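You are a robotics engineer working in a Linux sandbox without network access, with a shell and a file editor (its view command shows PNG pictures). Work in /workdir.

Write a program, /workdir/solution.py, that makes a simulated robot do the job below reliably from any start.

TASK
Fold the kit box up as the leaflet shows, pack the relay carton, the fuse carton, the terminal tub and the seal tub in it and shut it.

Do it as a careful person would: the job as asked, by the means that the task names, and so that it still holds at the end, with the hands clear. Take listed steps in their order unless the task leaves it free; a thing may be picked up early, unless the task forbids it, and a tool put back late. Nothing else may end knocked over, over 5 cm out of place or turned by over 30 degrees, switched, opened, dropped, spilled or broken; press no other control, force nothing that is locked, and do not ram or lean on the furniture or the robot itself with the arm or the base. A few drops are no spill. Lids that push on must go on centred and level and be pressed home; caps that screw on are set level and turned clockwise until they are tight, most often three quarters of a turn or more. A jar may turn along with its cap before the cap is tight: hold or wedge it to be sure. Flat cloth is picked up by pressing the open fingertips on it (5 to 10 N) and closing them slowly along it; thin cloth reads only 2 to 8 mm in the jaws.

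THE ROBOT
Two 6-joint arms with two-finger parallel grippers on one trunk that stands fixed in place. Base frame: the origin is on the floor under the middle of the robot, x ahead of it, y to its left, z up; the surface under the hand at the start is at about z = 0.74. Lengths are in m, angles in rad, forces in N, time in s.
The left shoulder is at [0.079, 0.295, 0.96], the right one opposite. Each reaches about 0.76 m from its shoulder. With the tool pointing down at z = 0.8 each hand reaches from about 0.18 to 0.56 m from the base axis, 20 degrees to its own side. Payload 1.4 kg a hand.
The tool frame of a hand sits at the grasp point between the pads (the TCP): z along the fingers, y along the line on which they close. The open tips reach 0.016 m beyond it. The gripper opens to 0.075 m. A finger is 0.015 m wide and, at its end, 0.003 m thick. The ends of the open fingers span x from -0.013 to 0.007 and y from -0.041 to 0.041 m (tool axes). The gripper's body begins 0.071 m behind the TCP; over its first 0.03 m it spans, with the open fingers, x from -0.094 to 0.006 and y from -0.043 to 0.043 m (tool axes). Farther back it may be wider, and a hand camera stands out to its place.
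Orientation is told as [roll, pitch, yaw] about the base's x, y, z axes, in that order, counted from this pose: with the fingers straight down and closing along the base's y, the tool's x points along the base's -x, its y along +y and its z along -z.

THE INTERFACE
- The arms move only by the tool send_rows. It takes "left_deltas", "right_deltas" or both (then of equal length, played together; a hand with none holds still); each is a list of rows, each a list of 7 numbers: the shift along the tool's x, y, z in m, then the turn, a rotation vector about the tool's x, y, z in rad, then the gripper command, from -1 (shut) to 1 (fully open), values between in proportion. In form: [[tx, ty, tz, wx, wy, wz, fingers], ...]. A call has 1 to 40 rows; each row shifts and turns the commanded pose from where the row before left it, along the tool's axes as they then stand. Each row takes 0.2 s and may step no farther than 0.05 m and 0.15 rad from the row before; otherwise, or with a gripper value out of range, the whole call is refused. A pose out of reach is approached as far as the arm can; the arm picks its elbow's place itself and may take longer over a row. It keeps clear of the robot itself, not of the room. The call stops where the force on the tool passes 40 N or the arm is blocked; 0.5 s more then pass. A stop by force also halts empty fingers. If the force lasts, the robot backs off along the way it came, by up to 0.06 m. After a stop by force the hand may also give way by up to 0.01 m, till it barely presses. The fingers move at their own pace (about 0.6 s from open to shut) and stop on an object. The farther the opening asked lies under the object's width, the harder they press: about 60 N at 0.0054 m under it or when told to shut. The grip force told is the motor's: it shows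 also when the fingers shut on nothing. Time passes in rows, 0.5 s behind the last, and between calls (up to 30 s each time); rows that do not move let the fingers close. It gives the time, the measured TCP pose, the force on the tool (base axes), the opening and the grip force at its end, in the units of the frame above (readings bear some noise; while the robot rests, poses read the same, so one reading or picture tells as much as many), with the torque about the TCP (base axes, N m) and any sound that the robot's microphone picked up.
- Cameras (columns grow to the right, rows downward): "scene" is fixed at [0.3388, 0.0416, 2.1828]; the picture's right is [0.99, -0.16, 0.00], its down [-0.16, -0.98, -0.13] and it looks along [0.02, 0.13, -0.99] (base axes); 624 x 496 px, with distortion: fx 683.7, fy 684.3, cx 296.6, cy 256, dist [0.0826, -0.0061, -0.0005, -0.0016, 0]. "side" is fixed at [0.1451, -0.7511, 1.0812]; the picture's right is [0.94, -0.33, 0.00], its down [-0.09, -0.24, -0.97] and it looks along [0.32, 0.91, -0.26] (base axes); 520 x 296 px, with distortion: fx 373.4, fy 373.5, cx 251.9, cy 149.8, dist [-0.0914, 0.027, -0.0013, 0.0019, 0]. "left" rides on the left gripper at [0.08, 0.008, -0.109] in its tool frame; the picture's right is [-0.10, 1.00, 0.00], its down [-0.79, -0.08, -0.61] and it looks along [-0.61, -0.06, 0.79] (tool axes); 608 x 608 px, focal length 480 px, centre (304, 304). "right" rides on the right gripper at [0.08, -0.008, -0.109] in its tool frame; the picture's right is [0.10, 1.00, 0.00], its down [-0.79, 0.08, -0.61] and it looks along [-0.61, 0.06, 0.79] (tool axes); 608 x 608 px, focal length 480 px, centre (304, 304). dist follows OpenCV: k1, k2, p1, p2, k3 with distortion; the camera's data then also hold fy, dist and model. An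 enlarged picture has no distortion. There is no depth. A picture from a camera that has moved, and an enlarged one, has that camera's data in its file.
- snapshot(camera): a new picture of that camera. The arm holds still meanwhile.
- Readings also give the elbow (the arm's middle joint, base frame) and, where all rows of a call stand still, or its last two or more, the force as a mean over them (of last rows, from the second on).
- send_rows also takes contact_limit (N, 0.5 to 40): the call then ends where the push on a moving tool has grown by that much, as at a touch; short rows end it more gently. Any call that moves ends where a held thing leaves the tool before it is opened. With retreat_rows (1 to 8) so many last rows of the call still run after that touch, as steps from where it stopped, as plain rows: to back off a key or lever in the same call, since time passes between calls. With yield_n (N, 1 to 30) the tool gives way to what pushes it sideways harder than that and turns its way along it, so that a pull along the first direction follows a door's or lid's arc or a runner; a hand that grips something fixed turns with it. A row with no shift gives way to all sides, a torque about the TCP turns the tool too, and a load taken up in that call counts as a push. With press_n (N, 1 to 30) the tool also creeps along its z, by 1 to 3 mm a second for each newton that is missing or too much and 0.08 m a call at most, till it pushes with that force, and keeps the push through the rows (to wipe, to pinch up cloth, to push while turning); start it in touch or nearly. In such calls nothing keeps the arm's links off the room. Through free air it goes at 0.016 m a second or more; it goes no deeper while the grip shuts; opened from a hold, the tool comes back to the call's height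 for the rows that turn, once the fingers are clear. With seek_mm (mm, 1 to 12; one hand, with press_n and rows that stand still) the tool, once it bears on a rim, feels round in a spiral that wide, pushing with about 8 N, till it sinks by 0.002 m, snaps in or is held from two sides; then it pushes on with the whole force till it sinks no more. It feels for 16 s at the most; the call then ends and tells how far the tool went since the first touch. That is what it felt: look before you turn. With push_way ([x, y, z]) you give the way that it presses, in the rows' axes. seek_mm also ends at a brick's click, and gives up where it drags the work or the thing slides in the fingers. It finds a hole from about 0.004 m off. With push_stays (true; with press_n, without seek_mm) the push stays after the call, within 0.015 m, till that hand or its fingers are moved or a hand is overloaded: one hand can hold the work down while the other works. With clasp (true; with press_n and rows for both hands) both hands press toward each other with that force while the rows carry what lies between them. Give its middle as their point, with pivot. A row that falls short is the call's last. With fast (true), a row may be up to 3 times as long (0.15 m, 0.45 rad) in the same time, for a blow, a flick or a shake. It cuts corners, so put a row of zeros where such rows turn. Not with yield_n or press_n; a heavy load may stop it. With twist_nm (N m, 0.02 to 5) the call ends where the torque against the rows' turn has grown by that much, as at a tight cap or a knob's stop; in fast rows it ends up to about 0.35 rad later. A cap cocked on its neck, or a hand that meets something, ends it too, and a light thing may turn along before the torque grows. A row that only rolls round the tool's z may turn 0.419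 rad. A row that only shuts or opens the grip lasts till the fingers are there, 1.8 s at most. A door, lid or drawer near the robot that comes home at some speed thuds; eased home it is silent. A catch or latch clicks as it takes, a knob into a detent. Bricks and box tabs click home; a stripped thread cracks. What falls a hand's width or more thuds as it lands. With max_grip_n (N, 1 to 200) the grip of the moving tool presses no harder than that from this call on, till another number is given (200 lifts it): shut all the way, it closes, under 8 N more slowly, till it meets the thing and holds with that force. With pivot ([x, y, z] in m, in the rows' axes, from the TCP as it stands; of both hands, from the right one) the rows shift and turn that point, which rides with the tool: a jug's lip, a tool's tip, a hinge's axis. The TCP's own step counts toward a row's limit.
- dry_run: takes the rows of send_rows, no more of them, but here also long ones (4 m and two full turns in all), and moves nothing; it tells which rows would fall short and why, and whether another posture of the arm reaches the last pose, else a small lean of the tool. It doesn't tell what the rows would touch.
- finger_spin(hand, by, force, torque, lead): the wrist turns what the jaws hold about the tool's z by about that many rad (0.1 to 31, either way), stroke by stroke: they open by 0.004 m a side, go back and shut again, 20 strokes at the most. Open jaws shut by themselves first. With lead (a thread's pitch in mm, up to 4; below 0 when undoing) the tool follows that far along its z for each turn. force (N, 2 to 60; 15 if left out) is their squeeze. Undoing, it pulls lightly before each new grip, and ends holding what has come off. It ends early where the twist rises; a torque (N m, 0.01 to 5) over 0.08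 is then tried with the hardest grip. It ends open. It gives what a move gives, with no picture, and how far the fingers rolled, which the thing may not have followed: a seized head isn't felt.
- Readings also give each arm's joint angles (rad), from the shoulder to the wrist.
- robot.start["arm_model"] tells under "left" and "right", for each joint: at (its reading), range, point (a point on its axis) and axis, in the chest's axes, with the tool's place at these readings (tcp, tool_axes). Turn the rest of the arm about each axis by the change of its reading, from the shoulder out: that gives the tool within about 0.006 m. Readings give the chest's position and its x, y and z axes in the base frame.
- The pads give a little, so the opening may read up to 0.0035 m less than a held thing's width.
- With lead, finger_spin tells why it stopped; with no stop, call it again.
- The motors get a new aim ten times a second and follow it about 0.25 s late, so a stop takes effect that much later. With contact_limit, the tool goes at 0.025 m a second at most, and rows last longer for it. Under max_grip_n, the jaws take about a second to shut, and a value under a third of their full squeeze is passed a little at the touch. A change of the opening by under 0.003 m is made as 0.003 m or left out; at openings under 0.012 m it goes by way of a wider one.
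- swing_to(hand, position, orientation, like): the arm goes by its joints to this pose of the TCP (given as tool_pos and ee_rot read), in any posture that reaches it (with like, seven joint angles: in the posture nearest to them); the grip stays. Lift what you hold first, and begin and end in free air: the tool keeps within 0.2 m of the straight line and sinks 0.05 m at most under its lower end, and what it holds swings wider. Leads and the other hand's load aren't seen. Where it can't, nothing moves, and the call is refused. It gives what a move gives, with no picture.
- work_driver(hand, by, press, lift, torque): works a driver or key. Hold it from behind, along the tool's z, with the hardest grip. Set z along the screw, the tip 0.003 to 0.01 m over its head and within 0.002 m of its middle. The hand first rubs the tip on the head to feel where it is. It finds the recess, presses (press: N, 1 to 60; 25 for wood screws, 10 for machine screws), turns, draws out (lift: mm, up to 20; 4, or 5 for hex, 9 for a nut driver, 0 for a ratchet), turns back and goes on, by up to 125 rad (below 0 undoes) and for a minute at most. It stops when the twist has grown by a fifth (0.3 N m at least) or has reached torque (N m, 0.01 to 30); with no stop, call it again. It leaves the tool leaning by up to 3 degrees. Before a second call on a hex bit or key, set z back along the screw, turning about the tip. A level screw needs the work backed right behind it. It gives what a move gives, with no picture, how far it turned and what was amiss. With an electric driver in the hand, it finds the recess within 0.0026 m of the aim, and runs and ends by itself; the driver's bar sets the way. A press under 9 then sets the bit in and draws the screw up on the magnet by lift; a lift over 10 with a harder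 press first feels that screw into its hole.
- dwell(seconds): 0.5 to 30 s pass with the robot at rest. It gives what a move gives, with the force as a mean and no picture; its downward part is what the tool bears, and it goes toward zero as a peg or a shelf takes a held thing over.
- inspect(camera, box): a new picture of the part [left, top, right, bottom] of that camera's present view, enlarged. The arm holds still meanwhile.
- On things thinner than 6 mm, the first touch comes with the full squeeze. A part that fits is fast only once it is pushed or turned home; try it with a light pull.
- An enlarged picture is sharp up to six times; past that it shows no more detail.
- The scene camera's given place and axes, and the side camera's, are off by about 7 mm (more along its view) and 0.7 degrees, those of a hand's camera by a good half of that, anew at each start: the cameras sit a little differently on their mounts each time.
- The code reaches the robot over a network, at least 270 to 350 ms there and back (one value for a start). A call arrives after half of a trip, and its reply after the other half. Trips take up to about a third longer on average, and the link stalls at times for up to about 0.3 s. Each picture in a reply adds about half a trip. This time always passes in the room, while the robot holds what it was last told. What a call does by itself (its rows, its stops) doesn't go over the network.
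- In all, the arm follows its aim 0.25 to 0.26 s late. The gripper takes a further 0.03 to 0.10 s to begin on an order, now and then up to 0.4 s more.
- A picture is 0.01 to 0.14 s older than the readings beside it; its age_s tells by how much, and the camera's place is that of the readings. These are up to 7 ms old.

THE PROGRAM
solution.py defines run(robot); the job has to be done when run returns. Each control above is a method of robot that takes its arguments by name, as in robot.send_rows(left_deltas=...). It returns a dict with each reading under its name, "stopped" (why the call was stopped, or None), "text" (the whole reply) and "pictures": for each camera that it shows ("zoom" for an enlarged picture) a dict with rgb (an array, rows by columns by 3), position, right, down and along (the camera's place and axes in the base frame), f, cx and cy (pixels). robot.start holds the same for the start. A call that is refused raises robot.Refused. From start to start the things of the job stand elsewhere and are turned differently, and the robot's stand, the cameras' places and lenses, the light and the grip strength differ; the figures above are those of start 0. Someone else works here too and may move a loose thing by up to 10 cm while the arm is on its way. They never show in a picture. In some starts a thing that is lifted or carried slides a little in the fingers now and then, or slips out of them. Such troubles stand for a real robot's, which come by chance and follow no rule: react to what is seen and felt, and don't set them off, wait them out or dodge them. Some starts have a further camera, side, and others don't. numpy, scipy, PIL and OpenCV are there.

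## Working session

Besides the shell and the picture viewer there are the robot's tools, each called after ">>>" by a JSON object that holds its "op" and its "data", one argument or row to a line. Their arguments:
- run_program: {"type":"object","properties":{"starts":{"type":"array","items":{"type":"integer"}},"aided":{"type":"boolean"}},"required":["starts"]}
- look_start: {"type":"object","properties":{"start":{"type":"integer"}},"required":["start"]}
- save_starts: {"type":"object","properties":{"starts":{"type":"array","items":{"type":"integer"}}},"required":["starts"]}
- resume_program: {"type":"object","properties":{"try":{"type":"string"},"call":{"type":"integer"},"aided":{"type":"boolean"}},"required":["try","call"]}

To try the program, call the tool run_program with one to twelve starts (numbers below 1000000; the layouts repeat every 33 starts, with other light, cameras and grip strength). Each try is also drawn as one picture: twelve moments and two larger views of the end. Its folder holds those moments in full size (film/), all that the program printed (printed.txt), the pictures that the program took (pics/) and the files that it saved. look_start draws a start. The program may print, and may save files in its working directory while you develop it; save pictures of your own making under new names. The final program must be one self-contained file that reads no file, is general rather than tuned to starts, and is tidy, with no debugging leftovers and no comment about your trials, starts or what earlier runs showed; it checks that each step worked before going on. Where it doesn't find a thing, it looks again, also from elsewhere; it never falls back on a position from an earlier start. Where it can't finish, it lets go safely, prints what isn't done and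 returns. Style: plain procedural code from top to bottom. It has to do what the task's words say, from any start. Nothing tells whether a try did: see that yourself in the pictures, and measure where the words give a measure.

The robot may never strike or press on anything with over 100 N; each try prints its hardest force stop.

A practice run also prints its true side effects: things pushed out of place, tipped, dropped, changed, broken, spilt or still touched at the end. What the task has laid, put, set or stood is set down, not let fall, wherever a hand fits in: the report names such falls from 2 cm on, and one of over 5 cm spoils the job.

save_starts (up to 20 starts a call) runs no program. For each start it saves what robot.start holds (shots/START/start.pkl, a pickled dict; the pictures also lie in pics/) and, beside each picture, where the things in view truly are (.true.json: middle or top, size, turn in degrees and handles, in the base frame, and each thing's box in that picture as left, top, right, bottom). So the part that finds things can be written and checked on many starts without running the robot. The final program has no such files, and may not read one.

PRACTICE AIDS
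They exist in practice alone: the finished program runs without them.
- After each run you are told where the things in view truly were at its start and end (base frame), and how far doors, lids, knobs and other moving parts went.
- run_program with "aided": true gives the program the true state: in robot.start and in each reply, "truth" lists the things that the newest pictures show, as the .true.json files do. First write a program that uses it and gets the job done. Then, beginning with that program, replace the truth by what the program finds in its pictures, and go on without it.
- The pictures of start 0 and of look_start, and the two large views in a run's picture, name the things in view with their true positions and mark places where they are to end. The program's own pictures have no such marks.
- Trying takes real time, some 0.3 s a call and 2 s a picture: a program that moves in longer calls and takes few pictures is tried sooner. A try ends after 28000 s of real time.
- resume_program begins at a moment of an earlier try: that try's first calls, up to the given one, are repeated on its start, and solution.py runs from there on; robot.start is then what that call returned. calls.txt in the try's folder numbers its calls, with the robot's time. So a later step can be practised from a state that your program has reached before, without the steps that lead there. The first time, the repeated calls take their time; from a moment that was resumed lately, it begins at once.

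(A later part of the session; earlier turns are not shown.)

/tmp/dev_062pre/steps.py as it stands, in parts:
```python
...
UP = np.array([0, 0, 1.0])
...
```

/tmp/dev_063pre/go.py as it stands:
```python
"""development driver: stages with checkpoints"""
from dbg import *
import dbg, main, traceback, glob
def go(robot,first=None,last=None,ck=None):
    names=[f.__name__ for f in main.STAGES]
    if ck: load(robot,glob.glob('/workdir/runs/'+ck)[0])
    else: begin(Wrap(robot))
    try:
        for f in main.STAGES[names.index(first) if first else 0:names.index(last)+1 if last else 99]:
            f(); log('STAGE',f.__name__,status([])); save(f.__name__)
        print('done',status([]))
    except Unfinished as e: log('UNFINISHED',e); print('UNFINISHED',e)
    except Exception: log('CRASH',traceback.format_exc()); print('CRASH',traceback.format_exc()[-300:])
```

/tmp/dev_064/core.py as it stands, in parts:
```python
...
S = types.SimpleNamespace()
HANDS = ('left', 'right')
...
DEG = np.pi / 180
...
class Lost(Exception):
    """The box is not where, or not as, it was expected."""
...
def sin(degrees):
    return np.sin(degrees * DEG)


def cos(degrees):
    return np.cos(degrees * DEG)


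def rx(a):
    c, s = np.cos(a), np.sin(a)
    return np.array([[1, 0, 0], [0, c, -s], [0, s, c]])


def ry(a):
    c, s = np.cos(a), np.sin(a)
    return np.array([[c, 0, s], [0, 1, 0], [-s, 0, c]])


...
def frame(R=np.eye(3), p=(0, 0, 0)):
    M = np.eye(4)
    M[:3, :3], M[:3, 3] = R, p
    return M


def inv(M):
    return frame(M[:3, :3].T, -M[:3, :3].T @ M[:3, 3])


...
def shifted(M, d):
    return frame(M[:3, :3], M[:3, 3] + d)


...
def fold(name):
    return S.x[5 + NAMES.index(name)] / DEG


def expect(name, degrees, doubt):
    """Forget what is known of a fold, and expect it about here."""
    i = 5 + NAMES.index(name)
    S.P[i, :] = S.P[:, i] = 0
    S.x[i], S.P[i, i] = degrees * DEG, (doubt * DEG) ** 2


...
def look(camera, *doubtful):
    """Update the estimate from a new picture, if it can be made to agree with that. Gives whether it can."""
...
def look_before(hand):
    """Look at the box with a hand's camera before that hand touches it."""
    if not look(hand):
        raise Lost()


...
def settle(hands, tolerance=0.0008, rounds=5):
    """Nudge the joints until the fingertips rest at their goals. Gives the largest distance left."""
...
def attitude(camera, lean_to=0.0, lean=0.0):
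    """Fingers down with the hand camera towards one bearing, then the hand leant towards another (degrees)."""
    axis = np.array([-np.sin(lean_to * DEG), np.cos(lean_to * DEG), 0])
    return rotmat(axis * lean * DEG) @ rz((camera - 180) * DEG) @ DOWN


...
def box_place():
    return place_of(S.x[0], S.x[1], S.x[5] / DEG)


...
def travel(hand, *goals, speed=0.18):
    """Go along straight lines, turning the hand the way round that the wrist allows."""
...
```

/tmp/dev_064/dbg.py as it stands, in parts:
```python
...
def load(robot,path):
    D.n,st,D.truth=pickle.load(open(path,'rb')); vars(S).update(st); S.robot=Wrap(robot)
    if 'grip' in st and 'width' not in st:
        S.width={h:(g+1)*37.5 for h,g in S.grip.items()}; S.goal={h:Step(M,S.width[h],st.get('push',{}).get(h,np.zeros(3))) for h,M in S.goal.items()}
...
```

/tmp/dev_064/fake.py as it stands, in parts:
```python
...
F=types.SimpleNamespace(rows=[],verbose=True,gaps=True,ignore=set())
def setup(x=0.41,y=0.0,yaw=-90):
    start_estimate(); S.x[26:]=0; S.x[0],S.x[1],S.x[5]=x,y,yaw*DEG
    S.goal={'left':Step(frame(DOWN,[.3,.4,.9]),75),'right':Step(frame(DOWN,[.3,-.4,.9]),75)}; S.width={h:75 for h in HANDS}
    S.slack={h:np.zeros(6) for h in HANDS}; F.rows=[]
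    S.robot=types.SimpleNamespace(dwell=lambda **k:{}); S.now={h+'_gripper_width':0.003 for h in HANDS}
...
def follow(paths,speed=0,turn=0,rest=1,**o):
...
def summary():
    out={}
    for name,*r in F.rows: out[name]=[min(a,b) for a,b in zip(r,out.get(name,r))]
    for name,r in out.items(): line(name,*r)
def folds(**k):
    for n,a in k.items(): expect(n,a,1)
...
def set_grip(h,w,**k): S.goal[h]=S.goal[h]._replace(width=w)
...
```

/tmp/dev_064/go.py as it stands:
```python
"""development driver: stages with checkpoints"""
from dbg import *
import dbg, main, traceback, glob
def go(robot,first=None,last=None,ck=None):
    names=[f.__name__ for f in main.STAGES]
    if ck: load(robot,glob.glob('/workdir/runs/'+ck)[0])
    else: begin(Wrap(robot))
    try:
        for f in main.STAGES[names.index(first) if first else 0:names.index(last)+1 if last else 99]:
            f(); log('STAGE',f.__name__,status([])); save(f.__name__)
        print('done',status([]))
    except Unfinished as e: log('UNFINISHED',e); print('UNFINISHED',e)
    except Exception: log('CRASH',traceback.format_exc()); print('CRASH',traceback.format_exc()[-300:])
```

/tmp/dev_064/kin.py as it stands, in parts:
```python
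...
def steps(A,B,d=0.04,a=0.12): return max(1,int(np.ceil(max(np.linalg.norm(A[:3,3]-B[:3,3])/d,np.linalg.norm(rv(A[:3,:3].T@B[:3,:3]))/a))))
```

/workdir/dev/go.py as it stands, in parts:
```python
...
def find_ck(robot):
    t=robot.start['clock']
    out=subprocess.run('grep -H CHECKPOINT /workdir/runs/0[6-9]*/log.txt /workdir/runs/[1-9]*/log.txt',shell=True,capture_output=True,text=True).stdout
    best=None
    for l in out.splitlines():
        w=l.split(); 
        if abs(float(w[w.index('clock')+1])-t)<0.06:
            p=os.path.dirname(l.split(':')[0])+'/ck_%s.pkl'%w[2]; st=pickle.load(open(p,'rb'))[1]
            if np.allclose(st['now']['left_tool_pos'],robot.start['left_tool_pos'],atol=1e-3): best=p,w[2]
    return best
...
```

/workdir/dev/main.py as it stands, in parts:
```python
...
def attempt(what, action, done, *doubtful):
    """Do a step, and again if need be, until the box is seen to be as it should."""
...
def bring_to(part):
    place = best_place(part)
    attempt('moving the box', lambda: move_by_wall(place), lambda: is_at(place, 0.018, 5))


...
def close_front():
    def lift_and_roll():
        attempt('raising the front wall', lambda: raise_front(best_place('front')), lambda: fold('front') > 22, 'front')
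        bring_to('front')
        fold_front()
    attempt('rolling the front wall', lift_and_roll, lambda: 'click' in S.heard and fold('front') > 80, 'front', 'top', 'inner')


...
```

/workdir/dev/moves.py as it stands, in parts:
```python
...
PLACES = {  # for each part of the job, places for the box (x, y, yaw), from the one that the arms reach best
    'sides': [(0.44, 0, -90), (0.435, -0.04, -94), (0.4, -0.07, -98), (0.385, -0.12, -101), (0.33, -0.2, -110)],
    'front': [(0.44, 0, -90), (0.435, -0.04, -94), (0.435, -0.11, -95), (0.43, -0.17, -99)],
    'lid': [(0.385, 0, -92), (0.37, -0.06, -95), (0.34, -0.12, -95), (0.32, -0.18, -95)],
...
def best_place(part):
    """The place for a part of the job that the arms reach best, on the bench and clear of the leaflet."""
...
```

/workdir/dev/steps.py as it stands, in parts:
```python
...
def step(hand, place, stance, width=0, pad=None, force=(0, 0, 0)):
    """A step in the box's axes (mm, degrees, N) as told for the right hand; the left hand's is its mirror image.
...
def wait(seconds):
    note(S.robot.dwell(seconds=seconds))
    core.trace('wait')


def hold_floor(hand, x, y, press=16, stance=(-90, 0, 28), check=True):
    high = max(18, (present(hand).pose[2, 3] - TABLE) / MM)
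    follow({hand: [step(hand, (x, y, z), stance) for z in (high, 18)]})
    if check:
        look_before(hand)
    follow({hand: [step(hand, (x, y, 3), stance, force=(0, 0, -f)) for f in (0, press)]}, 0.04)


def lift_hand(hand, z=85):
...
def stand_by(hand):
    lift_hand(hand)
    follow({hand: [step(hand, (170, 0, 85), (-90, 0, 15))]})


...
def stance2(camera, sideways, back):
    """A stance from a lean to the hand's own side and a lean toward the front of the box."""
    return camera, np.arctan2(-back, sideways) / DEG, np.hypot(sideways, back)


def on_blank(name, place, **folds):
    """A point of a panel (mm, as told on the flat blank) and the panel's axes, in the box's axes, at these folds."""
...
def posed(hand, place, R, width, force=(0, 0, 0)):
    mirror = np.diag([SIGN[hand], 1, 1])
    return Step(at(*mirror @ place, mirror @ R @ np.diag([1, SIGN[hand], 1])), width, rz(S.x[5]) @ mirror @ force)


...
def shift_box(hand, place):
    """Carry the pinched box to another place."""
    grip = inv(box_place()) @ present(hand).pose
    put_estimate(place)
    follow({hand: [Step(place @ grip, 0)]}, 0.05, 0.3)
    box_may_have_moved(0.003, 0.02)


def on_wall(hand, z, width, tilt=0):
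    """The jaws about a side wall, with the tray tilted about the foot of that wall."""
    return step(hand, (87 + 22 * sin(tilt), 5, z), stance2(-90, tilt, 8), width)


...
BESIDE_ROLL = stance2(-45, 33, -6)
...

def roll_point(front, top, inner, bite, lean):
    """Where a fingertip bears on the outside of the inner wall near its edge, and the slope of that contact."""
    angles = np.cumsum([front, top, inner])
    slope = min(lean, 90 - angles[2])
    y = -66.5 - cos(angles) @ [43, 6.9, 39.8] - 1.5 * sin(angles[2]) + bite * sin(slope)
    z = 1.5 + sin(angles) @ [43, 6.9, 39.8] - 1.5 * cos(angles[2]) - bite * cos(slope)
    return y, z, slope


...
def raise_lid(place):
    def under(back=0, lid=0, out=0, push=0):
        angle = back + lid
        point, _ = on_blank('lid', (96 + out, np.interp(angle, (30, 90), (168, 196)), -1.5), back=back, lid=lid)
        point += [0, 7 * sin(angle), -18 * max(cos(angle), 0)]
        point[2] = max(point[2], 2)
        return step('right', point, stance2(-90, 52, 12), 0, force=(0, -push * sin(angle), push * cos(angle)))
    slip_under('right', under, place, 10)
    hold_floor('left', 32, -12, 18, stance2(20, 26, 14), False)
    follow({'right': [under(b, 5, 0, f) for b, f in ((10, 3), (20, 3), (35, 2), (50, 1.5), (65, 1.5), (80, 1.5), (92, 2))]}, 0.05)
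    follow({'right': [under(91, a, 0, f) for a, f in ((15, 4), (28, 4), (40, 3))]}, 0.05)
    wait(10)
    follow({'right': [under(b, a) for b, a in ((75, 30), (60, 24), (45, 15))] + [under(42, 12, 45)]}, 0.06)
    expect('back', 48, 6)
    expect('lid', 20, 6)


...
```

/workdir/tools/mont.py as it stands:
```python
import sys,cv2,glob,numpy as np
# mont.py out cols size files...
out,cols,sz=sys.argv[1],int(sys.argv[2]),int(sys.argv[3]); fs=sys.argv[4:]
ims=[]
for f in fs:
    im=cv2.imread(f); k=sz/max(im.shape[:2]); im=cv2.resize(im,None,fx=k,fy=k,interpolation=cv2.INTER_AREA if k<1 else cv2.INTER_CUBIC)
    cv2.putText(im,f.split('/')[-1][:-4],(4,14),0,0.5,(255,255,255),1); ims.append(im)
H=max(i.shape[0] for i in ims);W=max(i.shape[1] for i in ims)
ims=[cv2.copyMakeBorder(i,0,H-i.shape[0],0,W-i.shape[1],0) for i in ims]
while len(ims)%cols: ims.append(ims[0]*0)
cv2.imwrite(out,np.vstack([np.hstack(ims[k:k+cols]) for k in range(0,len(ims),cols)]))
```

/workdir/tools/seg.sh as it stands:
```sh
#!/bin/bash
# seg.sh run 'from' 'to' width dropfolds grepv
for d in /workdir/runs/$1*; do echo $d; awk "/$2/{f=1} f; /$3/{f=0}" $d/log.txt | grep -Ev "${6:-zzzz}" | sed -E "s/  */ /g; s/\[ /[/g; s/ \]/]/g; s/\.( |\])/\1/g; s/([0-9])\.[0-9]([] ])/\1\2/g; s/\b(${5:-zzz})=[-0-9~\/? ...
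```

```bash
cd /workdir; sed -i "s/-t)<0.06:/-t)<4:/; s/if np.allclose(st\['now'\]\['left_tool_pos'\],robot.start\['left_tool_pos'\],atol=1e-3)/if 'left_tool_pos' not in robot.start or np.allclose(st['now']['left_tool_pos'],robot.start['left_tool_pos'],atol=1e-3)/" dev/go.py; sed -i "s/    t=robot.start\['clock'\]/    t=robot.start['clock']; print(t,list(robot.start)[:6])/" dev/go.py; tail -3 runs/064_start2/calls.txt | cut -c1-100; sed -n 229,233p runs/064_start2/calls.txt | cut -c1-150
```

```text
298 785.0 s send_rows
299 787.6 s send_rows
300 788.0 s inspect
229 626.5 s send_rows
230 627.8 s send_rows
231 628.2 s inspect
232 631.8 s send_rows
233 632.2 s snapshot
```

>>> {"op": "resume_program", "data": {
  "try": "064_start2",
  "call": 231,
  "aided": true
}}

```text
start 2: the program ran to its end; ended at 795 s after 68 calls; force stops 0; side effects: none; picture: runs/066_start2/film.png
truly, at the start (base frame, m): kit box middle [0.444, 0.012, 0.741], turned -74.0 degrees; relay carton middle [0.414, 0.278, 0.755], turned 76.0 degrees; kit box inside top [0.446, 0.012, 0.743], turned -74.0 degrees; fuse carton middle [0.516, 0.301, 0.75], turned -23.0 degrees; terminal tub middle [0.356, -0.194, 0.753], turned -150.0 degrees; seal tub middle [0.526, -0.25, 0.751], turned 46.0 degrees; kit box left front ear middle [0.328, 0.091, 0.741], turned to -0.0 degrees (shut 90.0, open 0.0); kit box inner wall middle [0.312, -0.025, 0.741], turned to -0.0 degrees (shut 90.0, open 0.0); kit box right front ear middle [0.387, -0.116, 0.741], turned to -0.0 degrees (shut 90.0, open 0.0); kit box wall top middle [0.335, -0.019, 0.741], turned to -0.0 degrees (shut 90.0, open 0.0); kit box front wall middle [0.359, -0.012, 0.741], turned to -0.0 degrees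 (shut 90.0, open 0.0); kit box left side middle [0.415, 0.116, 0.741], turned to 0.0 degrees (shut 90.0, open 0.0); kit box right side middle [0.474, -0.092, 0.741], turned to 0.0 degrees (shut 90.0, open 0.0); kit box left back ear middle [0.499, 0.14, 0.741], turned to 0.0 degrees (shut 90.0, open 0.0); kit box back wall middle [0.529, 0.036, 0.741], turned to -0.0 degrees (shut 90.0, open 0.0); kit box right back ear middle [0.558, -0.068, 0.741], turned to 0.0 degrees (shut 90.0, open 0.0)
truly, at the end (base frame, m): kit box middle [0.433, -0.013, 0.742], turned -90.0 degrees; relay carton middle [0.414, 0.278, 0.755], turned 76.0 degrees; kit box inside top [0.434, -0.013, 0.743], turned -90.0 degrees; fuse carton middle [0.516, 0.301, 0.75], turned -23.0 degrees; terminal tub middle [0.396, -0.26, 0.753], turned -85.0 degrees; seal tub middle [0.396, -0.349, 0.751], turned 125.0 degrees; kit box right side middle [0.433, -0.102, 0.763], turned to 85.3 degrees (shut 90.0, open 0.0); kit box left side middle [0.432, 0.08, 0.762], turned to 72.1 degrees (shut 90.0, open 0.0); kit box right front ear middle [0.367, -0.075, 0.765], turned to 83.6 degrees (shut 90.0, open 0.0); kit box right back ear middle [0.496, -0.077, 0.765], turned to 90.9 degrees (shut 90.0, open 0.0); kit box left front ear middle [0.351, 0.059, 0.768], turned to 49.8 degrees (shut 90.0, open 0.0); kit box left back ear middle [0.496, 0.057, 0.769], turned to 87.5 degrees (shut 90.0, open 0.0); kit box front wall middle [0.344, -0.014, 0.742], turned to 0.0 degrees (shut 90.0, open 0.0); kit box wall top middle [0.319, -0.014, 0.742], turned to 0.4 degrees (shut 90.0, open 0.0); kit box back wall middle [0.521, -0.013, 0.742], turned to 0.0 degrees (shut 90.0, open 0.0); kit box inner wall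 middle [0.295, -0.014, 0.742], turned to -0.6 degrees (shut 90.0, open 0.0)
truly, parts that move: kit box left front ear turns from 90 (shut) to 0 (open) degrees: -0 at the start, -0 to 84.4 on the way, 49.8 at the end; kit box inner wall turns from 90 (shut) to 0 (open) degrees: -0 at the start, -1.3 to -0 on the way, -0.6 at the end; kit box right front ear turns from 90 (shut) to 0 (open) degrees: -0 at the start, -0 to 83.7 on the way, 83.6 at the end; kit box wall top turns from 90 (shut) to 0 (open) degrees: -0 at the start, -0.4 to 0.4 on the way, 0.4 at the end; kit box front wall turns from 90 (shut) to 0 (open) degrees: -0 at the start, -0.2 to 1.5 on the way, 0 at the end; kit box left side turns from 90 (shut) to 0 (open) degrees: 0 at the start, 0 to 85 on the way, 72.1 at the end; kit box right side turns from 90 (shut) to 0 (open) degrees: 0 at the start, 0 to 89.6 on the way, 85.3 at the end; kit box left back ear turns from 90 (shut) to 0 (open) degrees: 0 at the start, 0 to 87.6 on the way, 87.5 at the end
628.2 ['stopped', 'text', 'clock', 'left_tool_pos', 'left_ee_rot', 'left_wrist_force']
UNFINISHED rolling the front wall
```

```bash
cd /workdir; tools/seg.sh 066 FROM UNFINISHED 170 'rbe|lbe|rfe' 'TEXT|stand_by|lift_hand' | head -40
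```

```text
/workdir/runs/066_start2
[231] FROM /workdir/runs/064_start2/ck_fold_sides.pkl
[231] BEGIN rolling the front wall | rside=84 lside=85 lfe=84 (442 0 742 y-90 t0) t628 real 1
[231] BEGIN raising the front wall | rside=84 lside=85 lfe=84 (442 0 742 y-90 t0) t628 real 1
[232] travel R[84 2 53] e[-2 -2 -1] F[-1 1 1] w30 | rside=84 lside=85 lfe=84 (442 0 742 y-90 t0)
[233] look right True fit 0.89 n282 r6 c0 [4 0 0] box [448 -3] -90 (442 0 742 y-90 t0) rside=84/84 lside=85/85 lfe=87/84 
[234] take_wall R[86 4 20] e[-0 -0 -1] F[1 0 2] w30 | rside=84 lside=85 lfe=84 (442 0 742 y-90 t0)
[236] slip_under R[94 2 29] e[-0 -2 -5] F[-2 4 -1] w2 | rside=67 lside=85 lfe=84 (439 1 749 y-90 t3)
[237] shift_box R[98 3 29] e[3 -1 -4] F[0 5 -1] w2 | rside=67 lside=85 lfe=84 (432 0 749 y-90 t3)
[238] slip_under L[-68 -150 -1] e[-6 -4 -5] F[-5 0 1] w0 | rside=69 lside=85 lfe=84 (431 -6 747 y-89 t3)
[240] settle L[-63 -150 2] e[-1 -4 -1] F[-2 -2 -2] w0 | rside=72 lside=85 lfe=84 (432 -10 749 y-89 t1)
[241] slip_under R[101 4 20] e[12 -0 -2] F[4 -4 0] w2 | rside=90 lside=85 lfe=84 front=2 (433 -12 744 y-90 t1)
[243] slip_under R[88 3 66] e[1 -1 -3] F[0 1 -1] w30 | rside=85 lside=85 lfe=84 (433 -13 742 y-90 t0)
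[244] raise_front L[-57 -143 12] e[4 2 8] F[0 1 -3] w0 | rside=85 lside=85 lfe=84 (433 -13 742 y-90 t0)
[245] hold_floor R[15 6 20] e[-0 -1 2] F[0 -1 1] w0 | rside=85 lside=85 lfe=84 (433 -13 742 y-90 t0)
[246] hold_floor R[22 0 -8] e[6 -7 -11] F[-1 1 24] w0 | rside=85 lside=85 lfe=84 (433 -13 741 y-90 t0)
[247] raise_front L[-55 -84 67] e[6 17 10] F[0 -3 1] w0 | rside=85 lside=85 lfe=84 (433 -13 741 y-90 t0)
[248] wait | rside=85 lside=85 lfe=84 (433 -13 741 y-90 t0) t665 real 56
[249] raise_front L[-109 -144 10] e[0 -0 0] F[0 0 0] w0 | rside=85 lside=85 lfe=84 (433 -13 741 y-90 t0)
[254] look scene True fit 0.83 n466 r20 c0 box [439 -16] -89 (433 -13 742 y-90 t0) rside=84/85 lside=85/85 lfe=87/84 front=31/1
[255] hold_floor R[33 12 18] e[0 -1 0] F[0 1 2] w0 | rside=85 lside=85 lfe=84 (433 -13 742 y-90 t0)
[256] look right True fit 0.88 n343 r5 c0 [-3 -0 1] box [439 -17] -89 (433 -13 742 y-90 t0) rside=85/85 lside=85/85 lfe=85/84 
[257] hold_floor R[35 8 -5] e[2 -5 -8] F[-2 2 22] w0 | rside=85 lside=85 lfe=84 (433 -13 741 y-90 t0)
[258] roll_front L[-31 -175 3] e[-2 -1 0] F[-2 0 1] w0 | rside=85 lside=85 lfe=84 (433 -13 741 y-90 t0)
[259] look left True fit 0.71 n188 r7 c0 [-1 -0 0] box [439 -17] -89 (433 -13 741 y-90 t0) rside=85/85 lside=85/85 lfe=85/84 
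[260] roll_front L[-32 -30 78] e[-3 36 6] F[-2 -3 0] w32 | rside=85 lside=85 lfe=84 inner=-1 (433 -13 741 y-90 t0)
[261] work L[-35 -40 65] e[-6 22 -2] F[-2 -3 0] w36 | rside=85 lside=85 lfe=84 inner=-1 (433 -13 741 y-90 t0)
[262] roll_front L[-55 -90 7] e[-27 -35 -29] F[-3 -1 2] w46 | rside=85 lside=84 lfe=60 (433 -13 741 y-90 t0)
[263] work L[-55 -90 7] e[-27 -35 -29] F[-2 0 2] w46 | rside=85 lside=84 lfe=60 (433 -13 741 y-90 t0)
[264] fold_front L[-28 -68 87] e[-0 0 -0] F[0 1 -2] w46 | rside=85 lside=84 lfe=68 (433 -13 741 y-90 t0)
[269] look scene True fit 0.81 n471 r18 c0 box [439 -17] -89 (433 -13 742 y-90 t0) rside=85/85 lside=85/84 lfe=85/68 front=43/-0
[269] BEGIN rolling the front wall | rside=85 lside=84 lfe=68 (433 -13 742 y-90 t0) t715 real 127
[270] hold_floor R[33 13 18] e[0 -0 0] F[1 -1 2] w0 | rside=85 lside=84 lfe=68 (433 -13 742 y-90 t0)
[271] look right True fit 0.76 n297 r5 c127 [-2 -0 1] box [439 -17] -89 (433 -13 742 y-90 t0) rside=85/85 lside=85/84 lfe=85/68 front=43/-0
[272] hold_floor R[36 9 -5] e[3 -4 -8] F[-1 2 21] w0 | rside=85 lside=84 lfe=68 (433 -13 741 y-90 t0)
[273] roll_front L[-29 -150 48] e[-0 -0 -0] F[-2 0 1] w0 | rside=85 lside=84 lfe=68 (433 -13 741 y-90 t0)
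[274] look left True fit 0.77 n231 r40 c0 [6 3 -1] box [433 -10] -89 (433 -13 741 y-90 t0) rside=85/85 lside=85/84 lfe=85/68 front=8/0
[275] roll_front L[-31 -31 78] e[-3 35 6] F[-2 -3 1] w32 | rside=85 lside=84 lfe=68 (433 -13 741 y-90 t0)
[276] work L[-33 -42 64] e[-5 20 -3] F[-2 -4 1] w36 | rside=85 lside=84 lfe=68 (433 -13 741 y-90 t0)
[277] roll_front L[-53 -88 8] e[-25 -34 -28] F[1 1 2] w46 | rside=85 lside=83 lfe=47 (433 -13 741 y-90 t0)
```

```bash
cd /workdir; python3 tools/mont.py view/a.jpg 2 560 runs/066_start2/ov/254.jpg runs/066_start2/ov/259.jpg; python3 - <<'E'
import pickle,sys; sys.path.insert(0,'/workdir/dev')
import core
st=pickle.load(open('/workdir/runs/064_start2/ck_fold_sides.pkl','rb'))[1]; print(st['edge'])
E
```

```text
0.3075
```

View /workdir/view/a.jpg

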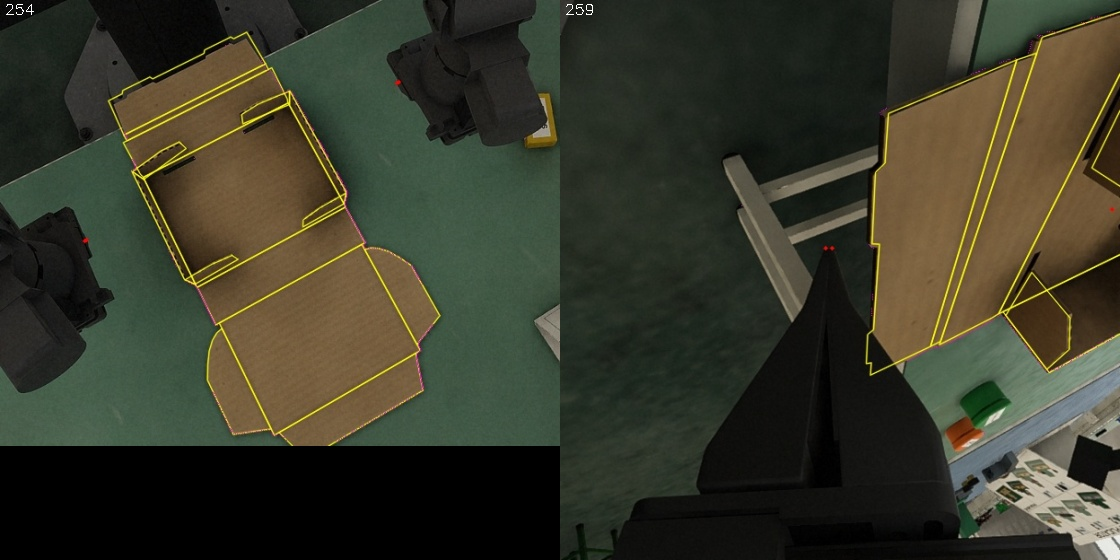

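```bash
cd /workdir; cat > /tmp/t5.py <<'E'
import sys; sys.path.insert(0,'/workdir/dev')
from fake import *
F.verbose=False
def fpts(R,w):
    # lower finger relative to its pad tip; upper finger
    up=np.sign(R[2,1]); lo=[];hi=[]
    for s in np.linspace(0,60,121):
        x0=np.interp(s,(0,28,46,60),(-5,-30,-46,-62))-1; t=np.interp(s,(0,28,46,60),(2.2,7,13,19))
        for x in np.linspace(x0,6,24):
            lo+=[(x,0,-s),(x,-up*t,-s)]; hi+=[(x,up*w,-s)]
    return np.array(lo)@R.T,np.array(hi)@R.T
def offset(st,ang,inset,w):
    P,Q=fpts(attitude(*st),w); n=np.array([0,sin(ang),cos(ang)]); k=P[:,0]<inset
    h=P[k]@n; j=h.argmax(); return h[j],P[k][j]@[0,-cos(ang),sin(ang)],P[:,2].min(),(Q[Q[:,0]<inset]@n).min()-h[j]-3
def ear(tilt,lean=20):
    B=box_place(); T=frame(p=(0.0865,0,0))@frame(ry(tilt*DEG))@frame(p=(-0.0865,0,0)); s=step('right',(-55,-63,18),stance2(0,lean,-4),0); return s._replace(pose=B@T@inv(B)@s.pose)
for cam,s,b in [(-90,62,0),(-90,62,8),(-96,62,0),(-90,67,0),(-96,58,5)]:
    st=stance2(cam,s,b); out=[]
    for place in ((0.44,0,-90),(0.435,-0.11,-95)):
        setup(*place); folds(rside=87,lside=87,rfe=88,lfe=88,rbe=88,lbe=88)
        def under(a,w):
            h,r,low,_=offset(st,a,22,w); p,ax=on_blank('inner',(60,-134+r,-1.5-h),front=a); p[2]=max(p[2],1-low)
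            return step('left',p,st,w,0,force=3*ax[:,2])
        S.goal['right']=ear(9); S.goal['left']=under(0,40); F.rows=[]; follow({'right':[ear(6)._replace(width=24)]}); r0=F.rows[0]
        S.goal['right']=step('right',(16,8,3),BESIDE_ROLL); F.rows=[]
        follow({'left':[under(a,np.interp(a,(0,50),(40,70))) for a in range(0,71,10)]}); r=F.rows[0]
        out.append('ear j %.2f gap %.0f; j %.2f %s gap %.0f x %.0f z %.0f %s'%(r0[1][0],r0[2][0]*1000,r[1][0],r[1][1],r[2][0]*1000,r[3][0]*1000,r[4][0]*1000,r[4][1]))
    print((cam,s,b),' | '.join(out),[(*np.round(offset(st,a,22,70))[[0,1,3]].astype(int).tolist(),int(np.degrees(np.arctan((offset(st,a,26,70)[0]-offset(st,a,16,70)[0])/10)))) for a in (0,25,50,70)])
E
python3 /tmp/t5.py
```

```text
(-90, 62, 0) ear j 0.95 gap 10; j 0.50 l5 gap 104 x 177 z 22 body | ear j 1.08 gap 7; j 0.62 l5 gap 105 x 186 z 22 body [(12, -28, 47, 27), (22, -20, 28, 41), (29, -9, 3, 47), (30, 1, -18, 47)]
(-90, 62, 8) ear j 0.95 gap 7; j 0.47 l3 gap 108 x 163 z 22 body | ear j 1.08 gap 3; j 0.60 l4 gap 107 x 174 z 22 body [(13, -22, 44, 30), (22, -15, 26, 41), (26, -5, 1, 45), (26, 5, -19, 43)]
(-96, 62, 0) ear j 0.95 gap 2; j 0.47 l5 gap 100 x 183 z 13 body | ear j 1.08 gap 0; j 0.58 l5 gap 101 x 193 z 13 body [(12, 6, 46, 28), (19, -20, 35, 38), (26, -11, 12, 45), (28, -1, -8, 46)]
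(-90, 67, 0) ear j 0.95 gap 19; j 0.41 l5 gap 110 x 178 z 15 body | ear j 1.08 gap 16; j 0.55 l5 gap 110 x 187 z 15 body [(9, -27, 52, 23), (20, -21, 33, 38), (27, -10, 7, 45), (28, -1, -15, 46)]
(-96, 58, 5) ear j 0.95 gap 1; j 0.54 l3 gap 99 x 172 z 26 body | ear j 1.08 gap 0; j 0.70 l5 gap 98 x 184 z 26 body [(14, 8, 42, 31), (21, -17, 30, 40), (26, -7, 8, 45), (27, 2, -11, 44)]
```

```bash
cd /workdir; cat > /tmp/t5.py <<'E'
import sys; sys.path.insert(0,'/workdir/dev')
from fake import *
F.verbose=False
def fpts(R,w):
    up=np.sign(R[2,1]); lo=[];hi=[]
    for s in np.linspace(0,60,121):
        x0=np.interp(s,(0,28,46,60),(-5,-30,-46,-62))-1; t=np.interp(s,(0,28,46,60),(2.2,7,13,19))
        for x in np.linspace(x0,6,24):
            lo+=[(x,0,-s),(x,-up*t,-s)]; hi+=[(x,up*w,-s)]
    return np.array(lo)@R.T,np.array(hi)@R.T
def offset(R,ang,inset,w):
    P,Q=fpts(R,w); n=np.array([0,sin(ang),cos(ang)]); k=P[:,0]<inset
    h=P[k]@n; j=h.argmax(); return h[j],P[k][j]@[0,-cos(ang),sin(ang)],P[:,2].min(),(Q[Q[:,0]<inset]@n).min()-h[j]-3
def ear(tilt,lean,y,x=-52):
    B=box_place(); T=frame(p=(0.0865,0,0))@frame(ry(tilt*DEG))@frame(p=(-0.0865,0,0)); s=step('right',(x,y,18),stance2(0,lean,0),24); return s._replace(pose=B@T@inv(B)@s.pose)
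for (cam,s,b),k in [((-90,64,0),0.3),((-90,64,0),0.45),((-90,62,6),0.45)]:
    RR=lambda a: rx(-k*a*DEG)@attitude(*stance2(cam,s,b)); out=[]
    for place in ((0.44,0,-90),(0.435,-0.11,-95),(0.455,0,-86)):
        setup(*place); folds(rside=87,lside=87,rfe=88,lfe=88,rbe=88,lbe=88)
        def under(a,w):
            R=RR(a); h,r,low,_=offset(R,a,22,w); p,ax=on_blank('inner',(60,-134+r,-1.5-h),front=a); p[2]=max(p[2],1-low)
            return posed('left',p+np.sign(R[2,1])*R[:,1]*w/2,R,w,force=3*ax[:,2])
        t=''
        for lean,y in ((36,-63),(30,63)):
            S.goal['right']=ear(9,lean,y); S.goal['left']=under(0,40); F.rows=[]; follow({'right':[ear(0,lean,y),ear(6,lean,y),ear(9,lean,y)]}); r0=F.rows[0]; t+='j %.2f gap %.0f z %.0f,'%(r0[1][0],r0[2][0]*1000,r0[4][0]*1000)
        S.goal['right']=step('right',(16,8,3),BESIDE_ROLL); F.rows=[]
        follow({'left':[under(a,np.interp(a,(0,50),(40,70))) for a in range(0,81,10)]}); r=F.rows[0]
        print('  ',t,'j %.2f %s gap %.0f x %.0f z %.0f %s card %.0f %s/%s'%(r[1][0],r[1][1],r[2][0]*1000,r[3][0]*1000,r[4][0]*1000,r[4][1],r[5][0]*1000,*r[5][1:3]))
    print((cam,s,b),k,[(*np.round(offset(RR(a),a,22,70))[[0,1,3]].astype(int).tolist(),int(np.degrees(np.arctan((offset(RR(a),a,26,70)[0]-offset(RR(a),a,16,70)[0])/10)))) for a in (0,25,50,75)])
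E
python3 /tmp/t5.py
```

```text
   j 0.95 gap 21 z 52,j 0.33 gap 80 z 68, j 0.38 l5 gap 68 x 178 z 17 body card 18 finger/lside
   j 0.87 gap 18 z 52,j 0.86 gap 81 z 68, j 0.45 l5 gap 68 x 187 z 17 body card 18 finger/lside
   j 0.89 gap 20 z 52,j 0.01 gap 82 z 68, j 0.41 l5 gap 68 x 179 z 17 body card 18 finger/lside
(-90, 64, 0) 0.3 [(11, -27, 49, 25), (18, -23, 37, 37), (24, -16, 21, 43), (28, -8, 2, 47)]
   j 0.95 gap 21 z 52,j 0.33 gap 80 z 68, j 0.32 l5 gap 61 x 178 z 14 body card 18 finger/lside
   j 0.87 gap 18 z 52,j 0.86 gap 81 z 68, j 0.35 l5 gap 62 x 187 z 14 body card 18 finger/lside
   j 0.89 gap 20 z 52,j 0.01 gap 82 z 68, j 0.33 l5 gap 61 x 179 z 14 body card 18 finger/lside
(-90, 64, 0) 0.45 [(11, -27, 49, 25), (17, -24, 40, 35), (22, -19, 28, 41), (26, -14, 14, 45)]
   j 0.95 gap 17 z 52,j 0.33 gap 87 z 68, j 0.40 l5 gap 63 x 168 z 22 body card 19 finger/lside
   j 0.87 gap 13 z 52,j 0.86 gap 84 z 68, j 0.45 l5 gap 63 x 180 z 22 body card 19 finger/lside
   j 0.89 gap 16 z 52,j 0.01 gap 86 z 68, j 0.42 l5 gap 63 x 172 z 22 body card 19 finger/lside
(-90, 62, 6) 0.45 [(13, -22, 45, 30), (18, -21, 36, 38), (23, -16, 24, 43), (26, -10, 11, 45)]
```

```bash
cd /workdir; python3 - <<'E'
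p='dev/steps.py'; s=open(p).read()
a=s.index("def on_wall("); b=s.index("def roll_point(")
new='''def on_wall(hand, z, width):
    return step(hand, (87, 5, z), stance2(-90, 0, 8), width)


def take_wall(hand):
    travel(hand, on_wall(hand, 85, 30), on_wall(hand, 55, 30))
    look_before(hand)
    follow({hand: [on_wall(hand, 22, 30)]}, 0.08)
    set_grip(hand, 0)


def slip_under(hand, beside, under):
    follow({hand: [beside._replace(pose=shifted(beside.pose, UP * 0.08)), beside, under]}, 0.1)


BESIDE_ROLL = stance2(-45, 33, -6)


def raise_front():
    """Tilt the tray by a back ear, lay the flat front panels on a finger of the other hand, and bend them up with that."""
    def on_ear(z, width, tilt=0):
        there, pivot = step('right', (-52, 63.5, z), stance2(0, 28, 0), width), box_place() @ frame(p=(0.0865, 0.0665, 0))
        return there._replace(pose=pivot @ frame(ry(tilt * DEG) @ rx(-0.2 * tilt * DEG)) @ inv(pivot) @ there.pose)

    def under(front=0, out=0, push=0):
        R, width = rx(-0.4 * front * DEG) @ attitude(*stance2(-90, 63, 2)), np.interp(front, (0, 50), (42, 70))
        point, _ = on_blank('inner', (60 + out, -151, -1.5 - np.interp(front, (0, 75), (11, 27))), front=front, top=0, inner=0)
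        point[2] = max(point[2], 5)
        return posed('left', point + np.sign(R[2, 1]) * R[:, 1] * width / 2, R, width, push * np.array([-0.3, sin(front), cos(front)]))
    travel('right', on_ear(85, 30), on_ear(58, 30))
    look_before('right')
    follow({'right': [on_ear(18, 30)]}, 0.08)
    set_grip('right', 0)
    follow({'right': [on_ear(20, 0, 9)]}, 0.05)
    slip_under('left', under(out=48), under())
    settle(['left'], 0.003, 2)
    follow({'right': [on_ear(18, 0, 4)]}, 0.05)
    set_grip('right', 26)
    follow({'right': [on_ear(62, 26, 4)]})
    hold_floor('right', 16, 8, 22, BESIDE_ROLL, False)
    follow({'left': [under(a, 0, f) for a, f in ((12, 4), (25, 4.5), (40, 3.5), (55, 3), (75, 3))]}, 0.05)
    wait(5)
    follow({'left': [under(55), under(35), under(26), under(26, 56)]}, 0.06)
    expect('front', 33, 10)
    follow({'left': [step('left', (110, -140, 70), stance2(-10, 25, 10), 30)]})
    look('left', 'front')


'''
s=s[:a]+new+s[b:]
s=s.replace('''    look_before(hand)
    follow({hand: [P(0, 0, 0, 25)] +''','''    look_before(hand)
    if fold('front') < 15:
        raise Lost()
    follow({hand: [P(0, 0, 0, 25)] +''')
s=s.replace('''    slip_under('right', under, place, 10)
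''','''    take_wall('left')
    follow({'left': [on_wall('left', 57, 0)]}, 0.05)
    shift_box('left', place)
    slip_under('right', under(out=45), under())
    follow({'left': [on_wall('left', 26, 0)]}, 0.05)
    set_grip('left', 30)
    follow({'left': [on_wall('left', 70, 30)]})
''')
open(p,'w').write(s)
p='dev/main.py'; s=open(p).read()
s=s.replace('''        attempt('raising the front wall', lambda: raise_front(best_place('front')), lambda: fold('front') > 22, 'front')
        bring_to('front')
''','''        bring_to('front')
        attempt('raising the front wall', raise_front, lambda: fold('front') > 17)
        bring_to('front')
''')
open(p,'w').write(s)
p='dev/moves.py'; s=open(p).read()
s=s.replace("'sides': [(0.44, 0, -90), (0.435,","'sides': [(0.437, -0.025, -92), (0.435,").replace("'front': [(0.44, 0, -90), (0.435,","'front': [(0.437, -0.025, -92), (0.435,")
open(p,'w').write(s)
E
sed -i 's/; print(t,list(robot.start)\[:6\])//' dev/go.py
cat > /tmp/t6.py <<'E'
import sys; sys.path.insert(0,'/workdir/dev')
from fake import *
import steps
steps.travel=lambda h,*g,**k: follow({h:list(g)})
steps.work=lambda h,g,*a: follow({h:[g]}) or True
for place in ((0.437,-0.025,-92),(0.43,-0.17,-99)):
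    setup(*place); folds(rside=87,lside=87,rfe=88,lfe=88,rbe=88,lbe=88); F.verbose=place[1]>-0.1; S.heard='click'
    for h in HANDS: S.goal[h]=step(h,(170,0,85),(-90,0,15))
    raise_front()
    for h in HANDS: stand_by(h)
    summary() if place[1]<-0.1 else print()
E
python3 /tmp/t6.py
```

```text
<lambda> r     j 0.33 r3@0 gap 48 body/finger@1 x 435 finger z 116 cam card 19 finger/lbe@1
raise_front r  j 0.43 r3@0 gap 50 body/body@0 x 453 finger z 76 cam card 12 finger/lbe@0
raise_front r  j 0.61 r3@0 gap 72 body/finger@0 x 460 body z 75 cam card -0 finger/lbe@0
slip_under l   j 0.48 l5@1 gap 75 finger/finger@0 x 186 cam z 23 body 
raise_front r  j 0.54 r3@0 gap 85 nose/body@0 x 459 body z 75 cam card -1 finger/lbe@0
raise_front r  j 0.48 r3@0 gap 86 nose/finger@0 x 456 finger z 89 cam card 11 finger/lbe@0
hold_floor r   j 0.57 r3@0 gap 112 finger/finger@0 x 367 cam z 67 body card 21 body/rside@1
hold_floor r   j 0.86 r3@0 gap 130 finger/body@0 x 367 cam z 52 body card 6 body/rside@0
raise_front l  j 0.38 l5@4 gap 68 finger/body@4 x 191 cam z 21 body card 25 finger/lside@4
raise_front l  j 0.43 l5@0 gap 86 finger/body@0 x 200 cam z 32 body card 27 finger/lside@0
raise_front l  j 0.68 l3@0 gap 156 finger/body@0 x 240 finger z 130 cam 
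lift_hand l    j 0.68 l3@0 gap 156 finger/body@0 x 240 finger z 130 cam 
stand_by l     j 0.58 l4@0 gap 105 finger/body@0 x 311 finger z 155 body 
lift_hand r    j 0.66 r4@1 gap 125 body/body@1 x 367 cam z 52 body card 6 body/rside@0
stand_by r     j 0.63 r4@0 gap 179 body/body@0 x 424 finger z 140 body 

<lambda>       j 0.71 r4@0 gap 48 body/finger@1 x 416 finger z 116 cam card 19 finger/lbe@1
raise_front    j 0.45 l5@4 gap 50 body/body@0 x 206 cam z 21 body card -1 finger/lbe@0
slip_under     j 0.60 l5@0 gap 75 finger/finger@0 x 200 cam z 23 body 
hold_floor     j 0.71 r4@0 gap 112 finger/finger@0 x 344 cam z 52 body card 6 body/rside@0
lift_hand      j 0.67 r4@1 gap 125 body/body@1 x 253 finger z 52 body card 6 body/rside@0
stand_by       j 0.16 l3@0 gap 105 finger/body@0 x 322 finger z 140 body 
```

>>> {"op": "resume_program", "data": {
  "try": "064_start2",
  "call": 231,
  "aided": true
}}

```text
start 2: the program ran to its end; ended at 771 s after 69 calls; force stops 0; side effects: none; picture: runs/067_start2/film.png
truly, at the start (base frame, m): kit box middle [0.444, 0.012, 0.741], turned -74.0 degrees; relay carton middle [0.414, 0.278, 0.755], turned 76.0 degrees; kit box inside top [0.446, 0.012, 0.743], turned -74.0 degrees; fuse carton middle [0.516, 0.301, 0.75], turned -23.0 degrees; terminal tub middle [0.356, -0.194, 0.753], turned -150.0 degrees; seal tub middle [0.526, -0.25, 0.751], turned 46.0 degrees; kit box left front ear middle [0.328, 0.091, 0.741], turned to -0.0 degrees (shut 90.0, open 0.0); kit box inner wall middle [0.312, -0.025, 0.741], turned to -0.0 degrees (shut 90.0, open 0.0); kit box right front ear middle [0.387, -0.116, 0.741], turned to -0.0 degrees (shut 90.0, open 0.0); kit box wall top middle [0.335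, -0.019, 0.741], turned to -0.0 degrees (shut 90.0, open 0.0); kit box front wall middle [0.359, -0.012, 0.741], turned to -0.0 degrees (shut 90.0, open 0.0); kit box left side middle [0.415, 0.116, 0.741], turned to 0.0 degrees (shut 90.0, open 0.0); kit box right side middle [0.474, -0.092, 0.741], turned to 0.0 degrees (shut 90.0, open 0.0); kit box left back ear middle [0.499, 0.14, 0.741], turned to 0.0 degrees (shut 90.0, open 0.0); kit box back wall middle [0.529, 0.036, 0.741], turned to -0.0 degrees (shut 90.0, open 0.0); kit box right back ear middle [0.558, -0.068, 0.741], turned to 0.0 degrees (shut 90.0, open 0.0)
truly, at the end (base frame, m): kit box middle [0.431, -0.027, 0.742], turned -90.0 degrees; relay carton middle [0.414, 0.278, 0.755], turned 76.0 degrees; kit box inside top [0.433, -0.027, 0.743], turned -90.0 degrees; fuse carton middle [0.516, 0.301, 0.75], turned -23.0 degrees; terminal tub middle [0.396, -0.26, 0.753], turned -85.0 degrees; seal tub middle [0.396, -0.349, 0.751], turned 125.0 degrees; kit box left side middle [0.431, 0.06, 0.763], turned to 88.7 degrees (shut 90.0, open 0.0); kit box right side middle [0.431, -0.114, 0.763], turned to 88.7 degrees (shut 90.0, open 0.0); kit box left back ear middle [0.495, 0.036, 0.763], turned to 87.5 degrees (shut 90.0, open 0.0); kit box right front ear middle [0.368, -0.087, 0.764], turned to 89.5 degrees (shut 90.0, open 0.0); kit box left front ear middle [0.368, 0.033, 0.764], turned to 89.5 degrees (shut 90.0, open 0.0); kit box right back ear middle [0.494, -0.09, 0.763], turned to 90.9 degrees (shut 90.0, open 0.0); kit box wall top middle [0.368, -0.027, 0.785], turned to 79.5 degrees (shut 90.0, open 0.0); kit box inner wall middle [0.371, -0.027, 0.765], turned to 99.4 degrees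 (shut 90.0, open 0.0); kit box front wall middle [0.364, -0.027, 0.763], turned to 89.4 degrees (shut 90.0, open 0.0); kit box left lid wing middle [0.605, 0.071, 0.742], turned to 0.1 degrees (shut 90.0, open 0.0)
truly, parts that move: kit box left front ear turns from 90 (shut) to 0 (open) degrees: -0 at the start, -0 to 108.1 on the way, 89.5 at the end; kit box inner wall turns from 90 (shut) to 0 (open) degrees: -0 at the start, -0 to 110 on the way, 99.4 at the end; kit box right front ear turns from 90 (shut) to 0 (open) degrees: -0 at the start, -0 to 107.1 on the way, 89.5 at the end; kit box wall top turns from 90 (shut) to 0 (open) degrees: -0 at the start, -0 to 96.7 on the way, 79.5 at the end; kit box front wall turns from 90 (shut) to 0 (open) degrees: -0 at the start, -0 to 92.4 on the way, 89.4 at the end; kit box left side turns from 90 (shut) to 0 (open) degrees: 0 at the start, 0 to 90.2 on the way, 88.7 at the end; kit box right side turns from 90 (shut) to 0 (open) degrees: 0 at the start, 0 to 90 on the way, 88.7 at the end; kit box left back ear turns from 90 (shut) to 0 (open) degrees: 0 at the start, 0 to 92.4 on the way, 87.5 at the end
done  | rside=89 lside=89 rfe=90 lfe=90 rbe=91 lbe=88 front=89 top=80 inner=99 (431 -27 742 y-90 t0)
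```

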